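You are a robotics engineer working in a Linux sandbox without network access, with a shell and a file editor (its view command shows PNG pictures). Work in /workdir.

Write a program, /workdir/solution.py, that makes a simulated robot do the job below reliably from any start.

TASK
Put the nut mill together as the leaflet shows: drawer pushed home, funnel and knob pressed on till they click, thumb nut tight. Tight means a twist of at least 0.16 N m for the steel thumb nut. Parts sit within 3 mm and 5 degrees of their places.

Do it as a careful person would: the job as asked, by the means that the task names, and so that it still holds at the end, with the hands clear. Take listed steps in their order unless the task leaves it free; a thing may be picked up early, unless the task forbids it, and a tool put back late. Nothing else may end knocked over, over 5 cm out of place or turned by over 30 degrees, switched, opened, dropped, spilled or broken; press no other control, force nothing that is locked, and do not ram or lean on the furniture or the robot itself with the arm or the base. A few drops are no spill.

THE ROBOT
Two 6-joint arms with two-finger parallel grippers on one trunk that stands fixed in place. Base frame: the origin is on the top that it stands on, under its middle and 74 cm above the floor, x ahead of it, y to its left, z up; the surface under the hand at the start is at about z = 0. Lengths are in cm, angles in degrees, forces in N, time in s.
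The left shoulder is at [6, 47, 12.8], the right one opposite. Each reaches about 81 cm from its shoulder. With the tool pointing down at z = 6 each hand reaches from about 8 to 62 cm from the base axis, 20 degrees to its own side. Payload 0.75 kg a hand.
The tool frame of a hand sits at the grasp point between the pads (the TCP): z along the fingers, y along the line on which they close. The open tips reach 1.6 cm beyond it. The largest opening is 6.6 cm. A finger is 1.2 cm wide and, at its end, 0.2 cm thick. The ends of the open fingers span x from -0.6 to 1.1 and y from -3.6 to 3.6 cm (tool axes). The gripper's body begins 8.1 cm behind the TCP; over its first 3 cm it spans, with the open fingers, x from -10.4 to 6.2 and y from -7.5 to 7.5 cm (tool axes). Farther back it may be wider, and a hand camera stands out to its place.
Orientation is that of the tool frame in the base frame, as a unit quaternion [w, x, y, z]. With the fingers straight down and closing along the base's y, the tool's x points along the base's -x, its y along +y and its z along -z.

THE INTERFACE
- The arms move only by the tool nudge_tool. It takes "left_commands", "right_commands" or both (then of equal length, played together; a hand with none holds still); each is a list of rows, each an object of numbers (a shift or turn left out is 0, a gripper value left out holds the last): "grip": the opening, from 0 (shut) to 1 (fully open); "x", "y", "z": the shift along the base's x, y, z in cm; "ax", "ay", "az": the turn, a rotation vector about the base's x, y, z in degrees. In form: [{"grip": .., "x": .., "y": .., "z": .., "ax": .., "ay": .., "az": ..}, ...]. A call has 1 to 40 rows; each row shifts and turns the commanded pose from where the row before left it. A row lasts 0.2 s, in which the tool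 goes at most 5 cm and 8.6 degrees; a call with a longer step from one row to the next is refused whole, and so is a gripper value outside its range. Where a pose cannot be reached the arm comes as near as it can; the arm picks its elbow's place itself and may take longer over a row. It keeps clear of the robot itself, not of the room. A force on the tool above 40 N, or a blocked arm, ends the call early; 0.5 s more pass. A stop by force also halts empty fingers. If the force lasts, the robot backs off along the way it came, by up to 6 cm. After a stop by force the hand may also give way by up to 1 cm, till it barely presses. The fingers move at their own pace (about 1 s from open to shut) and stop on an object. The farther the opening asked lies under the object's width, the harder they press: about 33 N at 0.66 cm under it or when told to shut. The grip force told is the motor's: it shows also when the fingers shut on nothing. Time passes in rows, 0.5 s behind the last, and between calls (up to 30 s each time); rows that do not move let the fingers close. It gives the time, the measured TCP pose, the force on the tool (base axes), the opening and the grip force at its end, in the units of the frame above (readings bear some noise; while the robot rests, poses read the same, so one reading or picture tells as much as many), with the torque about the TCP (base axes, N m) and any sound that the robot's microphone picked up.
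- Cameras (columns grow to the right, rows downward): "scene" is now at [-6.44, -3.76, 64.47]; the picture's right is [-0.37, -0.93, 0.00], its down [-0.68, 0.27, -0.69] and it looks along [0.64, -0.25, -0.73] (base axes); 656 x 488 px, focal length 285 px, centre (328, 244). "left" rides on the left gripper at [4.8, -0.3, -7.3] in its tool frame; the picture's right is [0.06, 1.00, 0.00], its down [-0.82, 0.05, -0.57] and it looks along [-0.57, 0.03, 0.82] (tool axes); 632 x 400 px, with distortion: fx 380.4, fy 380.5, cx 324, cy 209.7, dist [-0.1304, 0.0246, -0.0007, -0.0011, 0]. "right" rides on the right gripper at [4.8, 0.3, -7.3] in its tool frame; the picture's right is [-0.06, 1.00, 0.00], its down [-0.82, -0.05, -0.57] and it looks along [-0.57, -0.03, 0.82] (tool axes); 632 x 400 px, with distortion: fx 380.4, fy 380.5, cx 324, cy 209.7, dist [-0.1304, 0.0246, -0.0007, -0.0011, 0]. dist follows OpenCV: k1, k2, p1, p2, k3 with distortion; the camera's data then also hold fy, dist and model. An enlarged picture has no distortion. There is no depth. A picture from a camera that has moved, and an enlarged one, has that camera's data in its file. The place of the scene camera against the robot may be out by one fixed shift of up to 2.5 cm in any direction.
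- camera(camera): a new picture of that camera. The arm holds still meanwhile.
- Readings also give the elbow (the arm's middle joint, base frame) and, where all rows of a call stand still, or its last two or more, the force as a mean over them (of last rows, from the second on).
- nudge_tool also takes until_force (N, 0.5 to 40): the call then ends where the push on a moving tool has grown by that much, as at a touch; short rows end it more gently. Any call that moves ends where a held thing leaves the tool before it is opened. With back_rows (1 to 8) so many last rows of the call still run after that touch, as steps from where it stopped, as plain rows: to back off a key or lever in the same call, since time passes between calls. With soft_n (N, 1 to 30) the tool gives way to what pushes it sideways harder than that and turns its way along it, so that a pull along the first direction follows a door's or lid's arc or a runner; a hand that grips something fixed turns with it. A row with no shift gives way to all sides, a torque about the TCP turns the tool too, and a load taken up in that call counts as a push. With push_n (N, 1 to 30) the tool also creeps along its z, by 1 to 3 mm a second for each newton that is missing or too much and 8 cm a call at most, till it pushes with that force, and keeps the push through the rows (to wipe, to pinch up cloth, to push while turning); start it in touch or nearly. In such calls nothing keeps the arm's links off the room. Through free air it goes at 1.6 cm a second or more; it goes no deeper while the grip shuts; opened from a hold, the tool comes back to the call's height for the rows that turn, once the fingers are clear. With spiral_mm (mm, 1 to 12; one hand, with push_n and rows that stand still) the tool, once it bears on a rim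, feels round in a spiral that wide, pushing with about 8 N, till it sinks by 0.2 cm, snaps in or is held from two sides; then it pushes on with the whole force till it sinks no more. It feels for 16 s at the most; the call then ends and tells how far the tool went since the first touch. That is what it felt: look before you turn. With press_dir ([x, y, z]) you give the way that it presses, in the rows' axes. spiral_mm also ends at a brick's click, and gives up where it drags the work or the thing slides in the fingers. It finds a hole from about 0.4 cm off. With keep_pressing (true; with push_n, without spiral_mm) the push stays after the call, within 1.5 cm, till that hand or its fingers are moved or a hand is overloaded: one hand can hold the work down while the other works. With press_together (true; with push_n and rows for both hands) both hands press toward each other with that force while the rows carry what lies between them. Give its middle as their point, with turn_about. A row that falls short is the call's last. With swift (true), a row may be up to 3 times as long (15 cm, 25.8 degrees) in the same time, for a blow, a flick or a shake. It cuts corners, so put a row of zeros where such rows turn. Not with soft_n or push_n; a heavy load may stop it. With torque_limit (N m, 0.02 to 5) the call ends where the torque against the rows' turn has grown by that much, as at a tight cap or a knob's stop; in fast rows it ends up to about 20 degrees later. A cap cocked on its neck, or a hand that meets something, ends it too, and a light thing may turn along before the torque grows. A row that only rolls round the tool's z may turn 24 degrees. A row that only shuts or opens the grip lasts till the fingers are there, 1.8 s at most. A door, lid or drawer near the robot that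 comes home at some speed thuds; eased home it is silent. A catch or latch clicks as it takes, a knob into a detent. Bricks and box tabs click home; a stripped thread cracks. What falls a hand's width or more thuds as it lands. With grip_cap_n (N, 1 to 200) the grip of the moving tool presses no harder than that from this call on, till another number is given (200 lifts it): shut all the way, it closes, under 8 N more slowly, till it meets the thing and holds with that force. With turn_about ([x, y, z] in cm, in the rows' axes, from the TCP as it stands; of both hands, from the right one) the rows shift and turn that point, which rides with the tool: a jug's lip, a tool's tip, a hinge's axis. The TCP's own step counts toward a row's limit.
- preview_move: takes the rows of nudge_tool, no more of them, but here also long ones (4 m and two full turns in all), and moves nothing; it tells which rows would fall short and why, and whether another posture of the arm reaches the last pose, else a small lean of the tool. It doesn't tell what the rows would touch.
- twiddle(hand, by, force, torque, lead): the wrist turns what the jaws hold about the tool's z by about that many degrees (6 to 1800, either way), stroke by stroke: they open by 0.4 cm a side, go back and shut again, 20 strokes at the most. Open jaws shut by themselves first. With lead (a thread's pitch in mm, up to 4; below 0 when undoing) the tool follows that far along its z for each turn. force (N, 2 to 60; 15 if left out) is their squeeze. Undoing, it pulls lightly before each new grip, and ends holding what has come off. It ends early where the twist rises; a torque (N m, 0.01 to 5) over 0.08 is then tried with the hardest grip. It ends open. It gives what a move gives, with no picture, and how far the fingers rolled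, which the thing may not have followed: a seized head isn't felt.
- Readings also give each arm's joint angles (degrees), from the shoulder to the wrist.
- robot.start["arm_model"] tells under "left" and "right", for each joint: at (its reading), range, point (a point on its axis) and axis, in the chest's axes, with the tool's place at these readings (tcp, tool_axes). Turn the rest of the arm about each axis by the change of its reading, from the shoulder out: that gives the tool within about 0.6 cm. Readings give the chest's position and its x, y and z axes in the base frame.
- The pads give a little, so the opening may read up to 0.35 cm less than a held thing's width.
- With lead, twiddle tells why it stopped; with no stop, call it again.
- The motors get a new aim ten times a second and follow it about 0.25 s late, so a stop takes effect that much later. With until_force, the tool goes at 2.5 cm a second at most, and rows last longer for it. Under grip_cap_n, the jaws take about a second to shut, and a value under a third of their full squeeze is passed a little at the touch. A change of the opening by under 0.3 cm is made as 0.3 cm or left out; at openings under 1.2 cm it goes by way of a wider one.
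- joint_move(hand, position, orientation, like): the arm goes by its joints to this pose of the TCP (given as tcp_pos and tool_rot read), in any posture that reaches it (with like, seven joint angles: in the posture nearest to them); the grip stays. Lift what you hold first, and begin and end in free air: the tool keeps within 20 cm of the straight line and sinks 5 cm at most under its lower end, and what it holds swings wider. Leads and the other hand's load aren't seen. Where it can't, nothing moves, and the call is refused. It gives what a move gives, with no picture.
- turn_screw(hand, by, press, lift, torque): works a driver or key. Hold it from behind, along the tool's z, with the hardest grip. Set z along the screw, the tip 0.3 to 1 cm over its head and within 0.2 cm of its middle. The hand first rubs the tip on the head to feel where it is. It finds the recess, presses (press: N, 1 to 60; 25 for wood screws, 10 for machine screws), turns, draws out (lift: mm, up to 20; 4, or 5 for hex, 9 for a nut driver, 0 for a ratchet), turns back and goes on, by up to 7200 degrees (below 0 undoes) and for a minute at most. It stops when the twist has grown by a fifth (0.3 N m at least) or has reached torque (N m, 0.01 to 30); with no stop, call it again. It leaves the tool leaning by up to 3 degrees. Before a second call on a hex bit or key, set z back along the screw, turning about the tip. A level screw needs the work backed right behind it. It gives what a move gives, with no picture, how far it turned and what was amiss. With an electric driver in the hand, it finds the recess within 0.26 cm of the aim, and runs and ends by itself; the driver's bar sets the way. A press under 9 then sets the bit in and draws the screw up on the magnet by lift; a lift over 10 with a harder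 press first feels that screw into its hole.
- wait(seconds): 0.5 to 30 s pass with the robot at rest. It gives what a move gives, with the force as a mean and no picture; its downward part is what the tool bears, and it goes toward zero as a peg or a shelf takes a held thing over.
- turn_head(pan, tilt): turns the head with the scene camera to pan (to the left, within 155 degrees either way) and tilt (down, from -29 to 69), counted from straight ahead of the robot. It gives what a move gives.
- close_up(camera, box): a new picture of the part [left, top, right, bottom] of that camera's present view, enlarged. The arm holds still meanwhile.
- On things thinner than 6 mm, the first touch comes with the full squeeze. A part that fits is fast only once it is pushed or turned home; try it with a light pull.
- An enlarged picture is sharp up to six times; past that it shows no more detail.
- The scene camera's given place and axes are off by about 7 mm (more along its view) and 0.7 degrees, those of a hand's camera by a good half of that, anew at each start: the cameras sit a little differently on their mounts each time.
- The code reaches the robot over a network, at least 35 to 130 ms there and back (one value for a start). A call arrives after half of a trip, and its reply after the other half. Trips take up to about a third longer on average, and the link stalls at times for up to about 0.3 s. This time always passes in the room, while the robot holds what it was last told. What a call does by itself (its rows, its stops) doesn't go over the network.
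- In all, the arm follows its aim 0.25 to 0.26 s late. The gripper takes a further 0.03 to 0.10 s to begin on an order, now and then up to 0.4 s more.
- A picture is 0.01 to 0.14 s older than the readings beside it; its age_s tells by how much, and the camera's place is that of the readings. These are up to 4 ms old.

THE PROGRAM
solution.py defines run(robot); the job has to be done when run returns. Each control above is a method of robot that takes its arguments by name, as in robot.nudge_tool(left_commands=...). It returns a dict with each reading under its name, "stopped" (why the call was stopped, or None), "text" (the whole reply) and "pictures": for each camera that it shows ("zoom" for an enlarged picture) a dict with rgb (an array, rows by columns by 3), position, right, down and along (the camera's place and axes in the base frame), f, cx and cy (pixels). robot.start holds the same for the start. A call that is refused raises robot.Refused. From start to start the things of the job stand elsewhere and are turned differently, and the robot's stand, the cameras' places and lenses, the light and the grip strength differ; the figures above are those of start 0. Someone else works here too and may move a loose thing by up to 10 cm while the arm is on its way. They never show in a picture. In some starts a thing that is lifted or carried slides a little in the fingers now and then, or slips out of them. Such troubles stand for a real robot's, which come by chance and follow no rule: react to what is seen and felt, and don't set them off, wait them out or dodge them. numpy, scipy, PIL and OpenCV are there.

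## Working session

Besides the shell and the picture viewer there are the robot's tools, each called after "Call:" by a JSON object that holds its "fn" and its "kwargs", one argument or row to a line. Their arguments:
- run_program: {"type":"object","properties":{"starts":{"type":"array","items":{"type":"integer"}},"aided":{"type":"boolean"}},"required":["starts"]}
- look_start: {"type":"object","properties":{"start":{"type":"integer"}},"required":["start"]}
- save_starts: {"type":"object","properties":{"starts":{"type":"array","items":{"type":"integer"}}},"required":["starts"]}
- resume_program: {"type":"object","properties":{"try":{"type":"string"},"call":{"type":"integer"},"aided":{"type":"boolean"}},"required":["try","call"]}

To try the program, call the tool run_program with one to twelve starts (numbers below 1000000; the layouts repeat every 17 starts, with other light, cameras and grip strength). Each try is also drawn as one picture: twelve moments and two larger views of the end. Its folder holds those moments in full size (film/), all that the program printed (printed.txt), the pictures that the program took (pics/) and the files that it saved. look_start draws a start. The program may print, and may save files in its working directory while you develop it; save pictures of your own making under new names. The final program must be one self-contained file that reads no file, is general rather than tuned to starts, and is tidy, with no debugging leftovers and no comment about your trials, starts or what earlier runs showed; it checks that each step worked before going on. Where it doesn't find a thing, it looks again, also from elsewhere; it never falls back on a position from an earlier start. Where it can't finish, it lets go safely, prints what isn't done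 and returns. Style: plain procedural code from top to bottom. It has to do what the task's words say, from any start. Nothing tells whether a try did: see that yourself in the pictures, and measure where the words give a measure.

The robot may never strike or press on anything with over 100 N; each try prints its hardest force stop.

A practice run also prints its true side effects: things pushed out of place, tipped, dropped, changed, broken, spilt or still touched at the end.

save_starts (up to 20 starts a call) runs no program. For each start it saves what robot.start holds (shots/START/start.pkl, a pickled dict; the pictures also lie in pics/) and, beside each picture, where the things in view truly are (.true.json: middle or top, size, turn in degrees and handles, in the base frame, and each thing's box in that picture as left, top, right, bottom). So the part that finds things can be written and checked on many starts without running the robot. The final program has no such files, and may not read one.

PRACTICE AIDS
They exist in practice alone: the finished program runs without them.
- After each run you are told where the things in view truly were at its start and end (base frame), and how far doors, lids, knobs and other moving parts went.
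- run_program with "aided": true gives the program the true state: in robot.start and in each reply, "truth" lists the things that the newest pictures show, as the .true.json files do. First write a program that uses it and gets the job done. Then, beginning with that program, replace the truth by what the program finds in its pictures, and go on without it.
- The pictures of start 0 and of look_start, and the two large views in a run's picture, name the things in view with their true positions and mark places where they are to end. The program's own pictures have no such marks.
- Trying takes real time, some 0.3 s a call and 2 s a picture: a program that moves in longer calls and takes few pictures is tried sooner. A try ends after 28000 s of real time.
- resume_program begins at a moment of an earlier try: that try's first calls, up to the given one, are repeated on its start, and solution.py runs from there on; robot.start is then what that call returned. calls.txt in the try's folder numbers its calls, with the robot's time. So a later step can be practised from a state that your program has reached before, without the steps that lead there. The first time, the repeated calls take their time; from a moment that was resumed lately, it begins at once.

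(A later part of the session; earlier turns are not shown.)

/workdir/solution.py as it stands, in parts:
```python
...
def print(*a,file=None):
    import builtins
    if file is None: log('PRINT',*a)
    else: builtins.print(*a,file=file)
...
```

View /workdir/runs/053_start95/film.png

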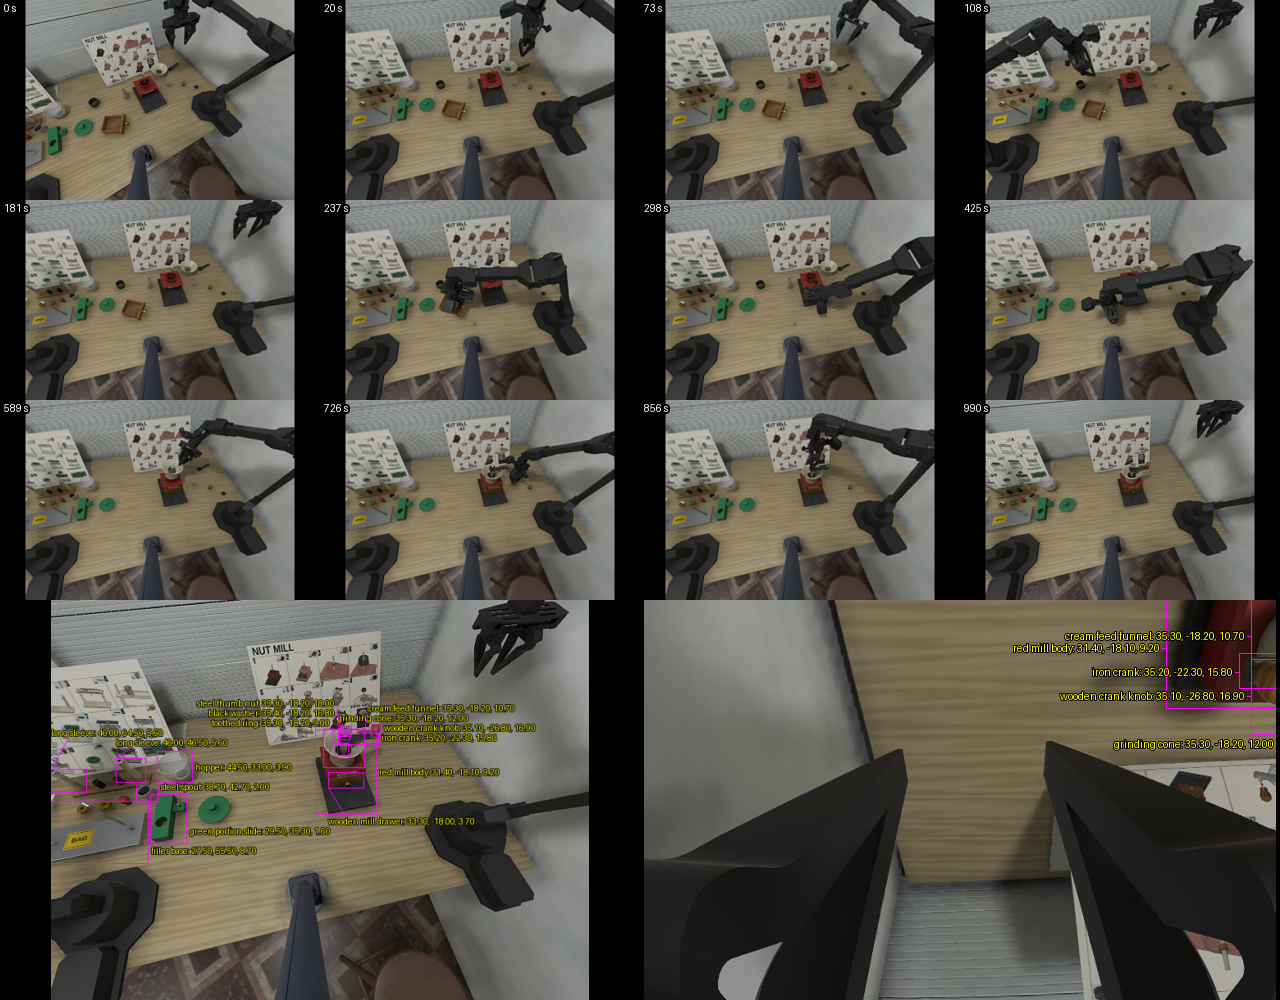

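```bash
cd /workdir && for s in 95 96 100 103; do grep -h "SEAT" runs/053_start$s/log.txt | cut -c1-130 | tail -7; echo; done; cat > /tmp/tt.py <<'EOF'
import pickle,zlib,glob,sys
sys.path.insert(0,'/workdir')
import solution
for s in (95,96,100):
    fs=sorted(glob.glob('/workdir/runs/053_start%d/v*.pkz'%s))
    last=None
    for f in fs[-22:]:
        d=pickle.loads(zlib.decompress(open(f,'rb').read()))
        t=d['truth']
        line=' '.join('%s %s t%s|'%(n,t[n]['foot_top_z'],t[n]['tilt']) for n in ('cone','crank','washer','nut','knob') if n in t)
        if line!=last: print(s,f[-9:],d['kind'],d['name'],line)
        last=line
print(t['crank'])
EOF
python3 /tmp/tt.py
```

```text
[419] SEAT crank 0.05 sup 0.89 0.01 -0.00 0.05 -0.98 4.68 0.90 true ('0.08 0.00 -0.64 1.00', 4) o 51
[448] SEAT washer 0.07 sup 0.76 -0.00 -0.03 0.07 1.11 -0.00 60.00 true ('0.00 -0.03 -0.06 107.00', 3) o 57
[479] SEAT nut 0.75 sup 0.96 0.02 -0.01 0.75 1.42 -1.16 -139.99 true ('0.00 -0.03 0.70 -158.00', 0) o 63
[544] SEAT nut 0.07 sup 0.96 0.00 -0.00 0.07 1.49 -1.04 -139.99 true ('0.00 -0.03 0.00 -5.00', 0) o 66
[579] SEAT knob 0.11 sup 0.94 0.08 -0.09 -0.02 -0.90 0.96 98.32 true ('0.05 -0.15 -0.11 175.00', 4) o 73
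[593] SEAT knob 0.02 sup 1.0 0.05 -0.20 -0.10 -0.94 0.97 98.13 true ('0.06 -0.25 -0.21 174.00', 4) o 76
[607] SEAT knob 0.03 sup 0.92 0.04 -0.02 -0.09 -0.86 1.12 99.25 true ('0.05 -0.05 -0.21 176.00', 4) o 80

[467] SEAT crank -0.02 sup 0.89 0.02 -0.03 -0.02 0.12 4.87 -1.24 true ('0.10 -0.07 -0.64 -1.00', 4) o 57
[497] SEAT washer -0.0 sup 0.82 -0.02 -0.04 -0.00 1.06 -0.51 40.00 true ('-0.02 -0.08 -0.06 -80.00', 3) o 63
[527] SEAT nut 0.73 sup 0.93 0.02 -0.02 0.73 1.24 -0.91 -119.99 true ('0.10 -0.00 0.70 -155.00', 0) o 69
[600] SEAT nut 0.06 sup 0.99 -0.00 -0.00 0.06 1.38 -0.91 -119.99 true ('0.10 -0.00 0.00 1.00', 0) o 72
[633] SEAT knob 0.1 sup 0.92 0.13 -0.57 -0.10 -0.18 0.40 55.62 true ('0.07 -0.66 -0.11 31.00', 4) o 79
[652] SEAT knob 0.04 sup 0.93 0.03 -0.76 -0.14 -0.11 0.21 54.78 true ('0.02 -0.86 -0.21 31.00', 4) o 82
[672] SEAT knob 0.04 sup 0.93 0.07 -0.09 -0.10 -0.50 0.58 59.29 true ('0.08 -0.15 -0.21 36.00', 3) o 86

[445] SEAT crank 0.03 sup 0.86 0.00 -0.00 0.03 0.27 4.83 -7.48 true ('-0.02 -0.11 -0.64 -7.00', 4) o 56
[486] SEAT washer 0.01 sup 0.77 -0.01 -0.01 0.01 0.92 -0.29 20.00 true ('-0.10 0.10 -0.06 -136.00', 3) o 62
[516] SEAT nut 0.74 sup 0.93 0.02 -0.02 0.74 0.92 -1.20 -100.00 true ('0.00 0.10 0.70 29.00', 0) o 68
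[582] SEAT nut 0.06 sup 0.93 -0.00 -0.01 0.06 0.16 -0.32 -100.00 true ('0.00 0.10 0.00 172.00', 0) o 71
[636] SEAT knob 0.06 sup 0.88 -0.01 -1.28 -0.08 0.41 -0.04 50.52 true ('-0.08 -1.40 -0.01 -4.00', 4) o 81
[651] SEAT knob -0.05 sup 0.98 -0.07 -1.29 -0.19 0.08 0.46 51.25 true ('-0.08 -1.30 -0.21 -4.00', 4) o 84
[668] SEAT knob 0.03 sup 0.88 0.04 -0.04 -0.11 -0.67 0.40 59.62 true ('0.02 -0.10 -0.21 5.00', 4) o 88

[519] SEAT crank -0.02 sup 0.9 0.01 -0.02 -0.02 0.50 4.59 -5.49 true ('0.07 -0.05 -0.64 -5.00', 4) o 66
[578] SEAT washer 0.11 sup 0.82 -0.02 0.02 0.11 0.91 -0.30 -20.00 true ('0.10 0.00 -0.06 120.00', 3) o 75
[612] SEAT nut 0.71 sup 0.94 0.01 -0.02 0.71 -1.36 0.19 179.99 true ('0.00 0.00 0.70 -53.00', 0) o 81
[681] SEAT nut 0.06 sup 0.96 -0.00 -0.01 0.06 -2.18 0.72 179.99 true ('0.00 0.00 0.00 109.00', 0) o 84
[712] SEAT knob 0.07 sup 0.95 0.04 -1.16 -0.10 0.04 -0.54 131.83 true ('0.02 -1.30 -0.11 46.00', 4) o 91
[729] SEAT knob -0.03 sup 0.96 -0.07 -1.42 -0.19 -0.13 -0.09 130.43 true ('-0.08 -1.40 -0.21 46.00', 4) o 94
[746] SEAT knob 0.05 sup 0.98 0.02 -0.06 -0.09 -0.02 0.39 139.61 true ('0.02 -0.10 -0.21 55.00', 4) o 98

95 v0371.pkz seat funnel cone [7.7, 16.4] t0| crank [0.0, 2.2] t0| washer [0.0, 0.8] t0| nut [0.0, 1.6] t0| knob [0.0, 3.2] t0|
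95 v0400.pkz grip crank cone [7.7, 16.4] t0| crank [6.0, 8.3] t1| washer [0.0, 0.8] t0| nut [0.0, 1.6] t0| knob [0.0, 3.2] t0|
95 v0402.pkz grip crank cone [7.7, 16.4] t0| crank [20.7, 23.0] t1| washer [0.0, 0.8] t0| nut [0.0, 1.6] t0| knob [0.0, 3.2] t0|
95 v0419.pkz seat crank cone [7.7, 16.4] t1| crank [14.3, 17.3] t4| washer [0.0, 0.8] t0| nut [0.0, 1.6] t0| knob [0.0, 3.2] t0|
95 v0430.pkz grip washer cone [7.7, 16.4] t1| crank [14.3, 17.3] t4| washer [6.8, 7.7] t0| nut [0.0, 1.6] t0| knob [0.0, 3.2] t0|
95 v0432.pkz grip washer cone [7.7, 16.4] t1| crank [14.3, 17.3] t4| washer [20.6, 21.4] t0| nut [0.0, 1.6] t0| knob [0.0, 3.2] t0|
95 v0448.pkz seat washer cone [7.7, 16.4] t1| crank [14.3, 17.3] t4| washer [16.3, 17.3] t3| nut [0.0, 1.6] t0| knob [0.0, 3.2] t0|
95 v0459.pkz grip nut cone [7.7, 16.4] t1| crank [14.3, 17.3] t4| washer [16.3, 17.3] t3| nut [6.4, 8.1] t1| knob [0.0, 3.2] t0|
95 v0461.pkz grip nut cone [7.7, 16.4] t1| crank [14.3, 17.3] t4| washer [16.3, 17.3] t3| nut [20.7, 22.4] t1| knob [0.0, 3.2] t0|
95 v0479.pkz seat nut cone [7.7, 16.4] t1| crank [14.3, 17.3] t4| washer [16.3, 17.3] t3| nut [17.9, 19.5] t0| knob [0.0, 3.2] t0|
95 v0544.pkz seat nut cone [7.7, 16.4] t1| crank [14.4, 17.3] t4| washer [16.3, 17.2] t3| nut [17.2, 18.8] t0| knob [0.0, 3.2] t0|
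95 v0555.pkz grip knob cone [7.7, 16.4] t1| crank [14.4, 17.3] t4| washer [16.3, 17.2] t3| nut [17.2, 18.8] t0| knob [6.7, 9.9] t0|
95 v0557.pkz grip knob cone [7.7, 16.4] t1| crank [14.4, 17.3] t4| washer [16.3, 17.2] t3| nut [17.2, 18.8] t0| knob [20.0, 23.4] t5|
95 v0579.pkz seat knob cone [7.7, 16.4] t1| crank [14.3, 17.3] t4| washer [16.3, 17.2] t3| nut [17.2, 18.8] t0| knob [15.3, 18.7] t4|
95 v0593.pkz seat knob cone [7.7, 16.4] t1| crank [14.3, 17.3] t4| washer [16.3, 17.2] t3| nut [17.2, 18.8] t0| knob [15.2, 18.6] t4|
96 v0414.pkz seat funnel cone [7.7, 16.4] t0| crank [0.0, 2.2] t0| washer [0.0, 0.8] t0| nut [0.0, 1.6] t0| knob [0.0, 3.2] t0|
96 v0447.pkz grip crank cone [7.7, 16.4] t0| crank [6.8, 9.0] t0| washer [0.0, 0.8] t0| nut [0.0, 1.6] t0| knob [0.0, 3.2] t0|
96 v0449.pkz grip crank cone [7.7, 16.4] t0| crank [20.7, 23.2] t2| washer [0.0, 0.8] t0| nut [0.0, 1.6] t0| knob [0.0, 3.2] t0|
96 v0467.pkz seat crank cone [7.7, 16.4] t1| crank [14.3, 17.3] t4| washer [0.0, 0.8] t0| nut [0.0, 1.6] t0| knob [0.0, 3.2] t0|
96 v0479.pkz grip washer cone [7.7, 16.4] t1| crank [14.3, 17.3] t4| washer [6.8, 7.6] t0| nut [0.0, 1.6] t0| knob [0.0, 3.2] t0|
96 v0481.pkz grip washer cone [7.7, 16.4] t1| crank [14.3, 17.3] t4| washer [20.4, 21.2] t0| nut [0.0, 1.6] t0| knob [0.0, 3.2] t0|
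96 v0497.pkz seat washer cone [7.7, 16.4] t1| crank [14.3, 17.3] t4| washer [16.3, 17.3] t3| nut [0.0, 1.6] t0| knob [0.0, 3.2] t0|
96 v0508.pkz grip nut cone [7.7, 16.4] t1| crank [14.3, 17.3] t4| washer [16.3, 17.3] t3| nut [6.3, 7.9] t1| knob [0.0, 3.2] t0|
96 v0510.pkz grip nut cone [7.7, 16.4] t1| crank [14.3, 17.3] t4| washer [16.3, 17.3] t3| nut [20.8, 22.6] t2| knob [0.0, 3.2] t0|
96 v0527.pkz seat nut cone [7.7, 16.4] t1| crank [14.3, 17.3] t4| washer [16.3, 17.3] t3| nut [17.9, 19.5] t0| knob [0.0, 3.2] t0|
96 v0600.pkz seat nut cone [7.7, 16.4] t1| crank [14.4, 17.2] t4| washer [16.3, 17.2] t3| nut [17.2, 18.8] t0| knob [0.0, 3.2] t0|
96 v0612.pkz grip knob cone [7.7, 16.4] t1| crank [14.4, 17.2] t4| washer [16.3, 17.2] t3| nut [17.2, 18.8] t0| knob [6.7, 9.9] t0|
96 v0614.pkz grip knob cone [7.7, 16.4] t1| crank [14.4, 17.2] t4| washer [16.3, 17.2] t3| nut [17.2, 18.8] t0| knob [20.0, 23.5] t5|
96 v0633.pkz seat knob cone [7.7, 16.4] t1| crank [14.3, 17.2] t4| washer [16.3, 17.2] t3| nut [17.2, 18.8] t0| knob [15.3, 18.7] t4|
96 v0652.pkz seat knob cone [7.7, 16.4] t1| crank [14.3, 17.3] t4| washer [16.3, 17.2] t3| nut [17.2, 18.8] t0| knob [15.2, 18.6] t4|
96 v0672.pkz seat knob cone [7.7, 16.4] t1| crank [14.4, 17.2] t3| washer [16.3, 17.2] t2| nut [17.2, 18.8] t0| knob [15.2, 18.6] t3|
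100 v0424.pkz grip crank cone [7.7, 16.4] t0| crank [6.7, 9.0] t0| washer [0.0, 0.8] t0| nut [0.0, 1.6] t0| knob [0.0, 3.2] t0|
100 v0426.pkz grip crank cone [7.7, 16.4] t0| crank [20.6, 23.0] t2| washer [0.0, 0.8] t0| nut [0.0, 1.6] t0| knob [0.0, 3.2] t0|
100 v0445.pkz seat crank cone [7.7, 16.4] t1| crank [14.3, 17.3] t4| washer [0.0, 0.8] t0| nut [0.0, 1.6] t0| knob [0.0, 3.2] t0|
100 v0462.pkz grip washer cone [7.7, 16.4] t1| crank [14.3, 17.3] t4| washer [6.8, 7.7] t0| nut [0.0, 1.6] t0| knob [0.0, 3.2] t0|
100 v0464.pkz grip washer cone [7.7, 16.4] t1| crank [14.3, 17.3] t4| washer [20.8, 21.6] t0| nut [0.0, 1.6] t0| knob [0.0, 3.2] t0|
100 v0486.pkz seat washer cone [7.7, 16.4] t1| crank [14.3, 17.3] t4| washer [16.3, 17.3] t3| nut [0.0, 1.6] t0| knob [0.0, 3.2] t0|
100 v0497.pkz grip nut cone [7.7, 16.4] t1| crank [14.3, 17.3] t4| washer [16.3, 17.3] t3| nut [6.4, 8.1] t1| knob [0.0, 3.2] t0|
100 v0499.pkz grip nut cone [7.7, 16.4] t1| crank [14.3, 17.3] t4| washer [16.3, 17.3] t3| nut [20.7, 22.4] t2| knob [0.0, 3.2] t0|
100 v0516.pkz seat nut cone [7.7, 16.4] t1| crank [14.3, 17.3] t4| washer [16.3, 17.3] t3| nut [17.9, 19.5] t0| knob [0.0, 3.2] t0|
100 v0582.pkz seat nut cone [7.7, 16.4] t1| crank [14.4, 17.3] t4| washer [16.3, 17.3] t3| nut [17.2, 18.8] t0| knob [0.0, 3.2] t0|
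100 v0594.pkz grip knob cone [7.7, 16.4] t1| crank [14.4, 17.3] t4| washer [16.3, 17.3] t3| nut [17.2, 18.8] t0| knob [6.6, 9.8] t1|
100 v0596.pkz grip knob cone [7.7, 16.4] t1| crank [14.4, 17.3] t4| washer [16.3, 17.3] t3| nut [17.2, 18.8] t0| knob [4.2, 7.4] t1|
100 v0607.pkz near knob cone [7.7, 16.4] t1| crank [14.4, 17.3] t4| washer [16.3, 17.3] t3| nut [17.2, 18.8] t0| knob [0.0, 3.2] t0|
100 v0616.pkz grip knob cone [7.7, 16.4] t1| crank [14.4, 17.3] t4| washer [16.3, 17.3] t3| nut [17.2, 18.8] t0| knob [6.0, 9.2] t1|
100 v0618.pkz grip knob cone [7.7, 16.4] t1| crank [14.4, 17.3] t4| washer [16.3, 17.3] t3| nut [17.2, 18.8] t0| knob [20.4, 23.8] t5|
100 v0636.pkz seat knob cone [7.7, 16.4] t1| crank [14.3, 17.3] t4| washer [16.3, 17.3] t3| nut [17.2, 18.8] t0| knob [15.4, 18.7] t4|
100 v0651.pkz seat knob cone [7.7, 16.4] t1| crank [14.3, 17.2] t4| washer [16.3, 17.3] t3| nut [17.2, 18.8] t0| knob [15.2, 18.6] t4|
100 v0668.pkz seat knob cone [7.7, 16.4] t1| crank [14.3, 17.3] t4| washer [16.3, 17.3] t3| nut [17.2, 18.8] t0| knob [15.2, 18.6] t4|
{'name': 'iron crank', 'centre': [33.6, -21.1, 15.8], 'size': [11.1, 3.0, 2.2], 'yaw': -90.0, 'tilt': 4, 'foot_top_z': [14.3, 17.3]}
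```

```bash
cd /workdir && cat > dev/endt.py <<'EOF'
import pickle,zlib,glob,sys,numpy as np
sys.path.insert(0,'/workdir')
for run in sys.argv[1:]:
  for r in sorted(glob.glob('/workdir/runs/%s_*'%run)):
    fs=sorted(glob.glob(r+'/v*.pkz'))
    if not fs: continue
    t=pickle.loads(zlib.decompress(open(fs[-1],'rb').read()))['truth']
    print(r.split('/')[-1],' '.join('%s %.1f t%s|'%(n,t[n]['foot_top_z'][0],t[n]['tilt']) for n in ('drawer','bush','ring','cone','funnel','crank','washer','nut','knob') if n in t),'dyaw',t['crank']['yaw']-t['mill']['yaw'])
EOF
python3 dev/endt.py 052 053
```

```text
052_start83 drawer 1.4 t0| bush 6.7 t0| ring 7.5 t0| cone 7.7 t1| funnel 7.5 t0| crank 14.3 t4| washer 16.3 t3| nut 17.2 t0| knob 15.2 t4| dyaw 0.0
052_start84 drawer 1.4 t0| bush 6.7 t0| ring 7.5 t0| cone 7.7 t1| funnel 7.5 t0| crank 14.3 t4| washer 16.3 t3| nut 17.2 t0| knob 15.2 t4| dyaw 1.0
052_start85 drawer 1.4 t0| bush 6.7 t0| ring 7.5 t0| cone 7.7 t1| funnel 7.5 t0| crank 14.3 t4| washer 16.3 t3| nut 17.2 t0| knob 15.2 t4| dyaw 0.0
052_start86 drawer 1.4 t0| bush 6.7 t1| ring 7.5 t0| cone 7.7 t1| funnel 7.5 t0| crank 14.3 t4| washer 16.3 t3| nut 17.2 t0| knob 15.2 t4| dyaw 0.0
052_start87 drawer 1.4 t0| bush 6.7 t0| ring 7.5 t0| cone 7.7 t1| funnel 7.5 t0| crank 14.3 t4| washer 16.3 t3| nut 17.2 t0| knob 15.2 t4| dyaw -1.0
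052_start88 drawer 1.4 t0| bush 6.7 t1| ring 7.5 t0| cone 7.7 t1| funnel 7.5 t0| crank 14.3 t4| washer 16.3 t3| nut 17.2 t0| knob 15.2 t4| dyaw 0.0
052_start89 drawer 1.4 t0| bush 6.7 t1| ring 7.5 t0| cone 7.7 t1| funnel 7.5 t0| crank 14.3 t4| washer 16.3 t3| nut 17.2 t0| knob 15.2 t4| dyaw 0.0
052_start90 drawer 1.4 t0| bush 6.7 t0| ring 7.5 t0| cone 7.7 t1| funnel 7.5 t0| crank 14.3 t4| washer 16.3 t3| nut 17.2 t0| knob 15.2 t4| dyaw 1.0
052_start91 drawer 1.4 t0| bush 6.7 t0| ring 7.5 t0| cone 7.7 t1| funnel 7.5 t0| crank 14.3 t4| washer 16.3 t2| nut 17.2 t0| knob 15.2 t4| dyaw 1.0
052_start92 drawer 1.4 t0| bush 6.7 t1| ring 7.5 t0| cone 7.7 t1| funnel 7.5 t0| crank 14.3 t4| washer 16.3 t3| nut 17.2 t0| knob 15.2 t4| dyaw 0.0
052_start93 drawer 1.4 t0| bush 6.7 t0| ring 7.5 t0| cone 7.7 t1| funnel 7.5 t0| crank 14.3 t4| washer 16.3 t3| nut 17.2 t0| knob 15.2 t4| dyaw 0.0
052_start94 drawer 1.4 t0| bush 6.7 t0| ring 7.5 t0| cone 7.7 t1| funnel 7.5 t0| crank 14.3 t4| washer 16.3 t3| nut 17.2 t0| knob 15.2 t4| dyaw -1.0
053_start100 drawer 1.4 t0| bush 6.7 t1| ring 7.5 t0| cone 7.7 t1| funnel 7.5 t0| crank 14.3 t4| washer 16.3 t3| nut 17.2 t0| knob 15.2 t4| dyaw 0.0
053_start101 drawer 1.4 t0| bush 6.7 t1| ring 7.5 t0| cone 7.7 t1| funnel 7.5 t0| crank 14.3 t4| washer 16.3 t3| nut 17.2 t0| knob 15.2 t4| dyaw -1.0
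053_start102 drawer 1.4 t0| bush 6.7 t0| ring 7.5 t0| cone 7.7 t1| funnel 7.5 t0| crank 14.3 t4| washer 16.3 t3| nut 17.2 t0| knob 15.2 t4| dyaw -1.0
053_start103 drawer 1.4 t0| bush 6.7 t1| ring 7.5 t0| cone 7.7 t1| funnel 7.5 t0| crank 14.3 t4| washer 16.3 t3| nut 17.2 t0| knob 15.2 t4| dyaw -1.0
053_start104 drawer 1.4 t0| bush 6.7 t0| ring 7.5 t0| cone 7.7 t1| funnel 7.5 t0| crank 14.3 t4| washer 16.3 t3| nut 17.2 t0| knob 15.2 t4| dyaw 1.0
053_start105 drawer 1.4 t0| bush 6.7 t0| ring 7.5 t0| cone 7.7 t1| funnel 7.5 t0| crank 14.3 t4| washer 16.3 t3| nut 17.2 t0| knob 15.2 t4| dyaw 0.0
053_start106 drawer 1.4 t0| bush 6.7 t0| ring 7.5 t0| cone 7.7 t1| funnel 7.5 t0| crank 14.3 t4| washer 16.3 t2| nut 17.2 t0| knob 15.2 t4| dyaw 0.0
053_start95 drawer 1.4 t0| bush 6.7 t0| ring 7.5 t0| cone 7.7 t1| funnel 7.5 t0| crank 14.3 t4| washer 16.3 t3| nut 17.2 t0| knob 15.2 t4| dyaw 0.0
053_start96 drawer 1.4 t0| bush 6.7 t0| ring 7.5 t0| cone 7.7 t1| funnel 7.5 t0| crank 14.4 t3| washer 16.3 t2| nut 17.2 t0| knob 15.2 t3| dyaw -1.0
053_start97 drawer 1.4 t0| bush 6.7 t0| ring 7.5 t0| cone 7.7 t1| funnel 7.5 t0| crank 14.3 t4| washer 16.3 t3| nut 17.2 t0| knob 15.2 t4| dyaw 0.0
053_start98 drawer 1.4 t0| bush 6.7 t0| ring 7.5 t0| cone 7.7 t1| funnel 7.5 t0| crank 14.3 t4| washer 16.3 t3| nut 17.2 t0| knob 15.2 t4| dyaw 0.0
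053_start99 drawer 1.4 t0| bush 6.7 t1| ring 7.5 t0| cone 7.7 t1| funnel 7.5 t0| crank 14.3 t4| washer 16.3 t3| nut 17.2 t0| knob 15.2 t4| dyaw -1.0
```

```bash
cd /workdir && awk -F'[][]' '$2>=74 && $2<=140' runs/053_start96/log.txt | grep -v "  g " | cut -c1-170 | head -50; echo ------; awk -F'[][]' '$2>=400 && $2<=500' runs/053_start106/log.txt | grep -v "  g " | cut -c1-150 | head -60
```

```text
[74] cal left 6 1.54 -0.23 -0.01 -0.10 0.05 -0.02 0.34 0.18 -0.12 -0.35 0.09 0.12 -0.21 -0.25 0.26 -0.78 2.76 0.03 0.00 0.00 -0.00
[79] spot right 78 cpu 0 ['bush 0.91@79(47,-11)'] missing [] o 4
[81] clutter 2969 o 5
[81] ===== drawer t 213.0 242
[81] relay cone left 6.00 12.00 0 margin 0.6
[81] take left cone cost 0.0 [-50.  33.  74.   1.  71.  -4.]
[83] fit_near cone 0.74 411 -0.16 -0.10 0.07 2.59 o 6
[86]  settle True 1 -0.04 -0.03 -0.16
[90]  advance True 4 -0.01 -0.03 -0.33 F 0.60 -1.70 3.90 
[90]  settle True 0 -0.01 -0.02 -0.13
[93] grip cone w 2.15 0.77 415 -0.05 -0.02 -0.03 -0.01 -0.27 0.00 o 7
[95] grip cone w 2.15 0.75 404 0.01 0.00 -0.02 0.02 -0.10 -0.38 o 8
[99]  advance True 4 0.03 0.01 -0.20 F 0.30 -1.10 2.50 part z 0.80
[101]  advance True 2 0.08 0.14 0.05 F 1.10 -1.90 5.80 part z 0.05
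[103] take right drawer cost 0.0 [79. 49. 50.  1. 81. -3.]
[106] fit_near drawer 0.8 693 0.10 -0.05 0.14 0.07 o 9
[108] MOVED drawer [20.3, 9.6, 2.3] [18.6, 4.1, 2.3] tilt 0
[109]  settle True 1 -0.00 -0.00 -0.19
[112]  advance False 3 0.05 -0.06 0.91 F -3.60 -15.30 -2.20 
[112] PRINT Trying again: the fingers met something on their way to the drawer.
[117] mill scene True 0.92 837 -0.00 0.00 -0.00 o 10
[118] mill scene True 0.92 837 -0.00 0.00 -0.00 o 11
[118] SEAT drawer None sup 0.22 -8.00 23.10 -1.50 0.00 0.00 -21.83 true ('-10.68 18.47 -1.36 -23.00', 0) o 12
[129] spot scene 128 cpu 7 ['drawer 0.84@129(15,5)'] missing [] o 13
[129] clutter 2969 o 14
[129] ===== drawer t 287.6 317
[129] take right drawer cost 0.0 [80. 36. 74.  1. 70. -2.]
[132] fit_near drawer 0.78 688 0.12 0.05 0.07 -0.01 o 15
[135]  settle True 1 0.09 -0.05 -0.12
[138]  advance True 3 -0.06 -0.03 -0.32 F 0.60 3.80 4.00 
[138]  settle True 0 -0.06 -0.03 -0.12
------
[401]  settle True 0 -0.00 0.06 0.27
[404]  advance True 3 0.00 -0.00 -0.03 F 0.50 0.90 4.10 
[405]  settle True 1 -0.06 0.02 -0.09
[408] grip crank w 2.94 0.86 437 -0.03 0.02 0.02 -0.05 0.70 -0.16 o 49
[410] grip crank w 2.94 0.8 440 -0.01 -0.01 0.00 -0.03 -0.02 -0.09 o 50
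[411] mill right True 0.97 201 0.01 0.02 -0.06 o 51
[414]  advance True 2 0.08 -0.08 -0.04 F 8.60 8.10 1.40 part z 17.53
[418]  advance True 4 0.06 -0.07 0.02 F 1.50 1.50 1.60 part z 16.73
[419]  settle True 1 -0.01 0.03 0.05
[423]  advance False 4 0.01 0.02 0.47 F -4.30 -4.70 -0.30 part z 16.29
[423] peck crank False 1.35
[425]  advance True 1 0.04 0.02 0.05 F -2.10 -2.60 -1.10 part z 16.76
[425]  settle True 0 0.04 0.02 0.10
[431]  advance False 6 -0.02 0.01 0.45 F -0.30 0.60 -1.20 part z 16.26
[431] peck crank False 1.32
[435] grip crank w 2.94 0.78 442 0.00 -0.00 -0.00 -0.01 0.11 0.03 o 52
[436] mill right True 0.99 193 -0.04 -0.02 -0.01 o 53
[439]  advance True 2 0.06 0.04 -0.12 F 10.00 8.90 1.10 part z 17.43
[442]  advance True 3 -0.13 -0.06 -0.17 F 4.50 5.30 1.40 part z 16.54
[447]  settle True 5 -0.07 -0.02 -0.12
[452]  advance False 5 -0.06 0.00 0.50 F -6.30 -5.10 -3.70 part z 16.31
[452] peck crank False 1.37
[455]  advance True 2 0.16 -0.09 0.02 F -5.70 -4.90 -2.30 part z 16.73
[461]  settle True 6 -0.01 0.04 -0.13
[466]  advance False 5 -0.06 0.04 0.42 F -2.20 -2.40 -1.30 part z 16.23
[466] peck crank False 1.29
[468]  advance True 1 -0.11 0.00 0.04 F -4.00 -3.70 -2.70 part z 16.75
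[473]  settle True 5 0.00 0.04 0.03
[479]  advance False 6 -0.09 -0.07 0.59 F -3.00 -2.70 -2.50 part z 16.40
[479] peck crank False 1.46
[483]  advance True 3 -0.08 -0.03 -0.12 F 4.80 3.70 1.90 part z 16.59
[484]  settle True 1 -0.03 -0.04 -0.07
[488]  advance True 4 0.06 0.01 -0.22 F -0.10 -0.90 1.20 part z 15.59
[490]  advance True 2 0.01 -0.05 0.03 F -2.90 -1.80 4.10 part z 14.97
[490] peck crank True 0.03
[494] mill scene True 0.94 834 0.02 0.00 0.06 o 54
[494] SEAT crank 0.0 sup 0.89 0.01 -0.03 0.00 -0.04 4.76 -2.94 true ('0.08 -0.13 -0.64 -3.00', 4) o 55
[494] ===== washer t 758.1 736
[494] take right washer cost 0.0 [24. 26. 95.  0. 59. -9.]
[497] fit_near washer 0.77 499 0.06 0.03 0.07 0.00 o 56
[500]  settle True 1 -0.04 0.06 -0.07
```

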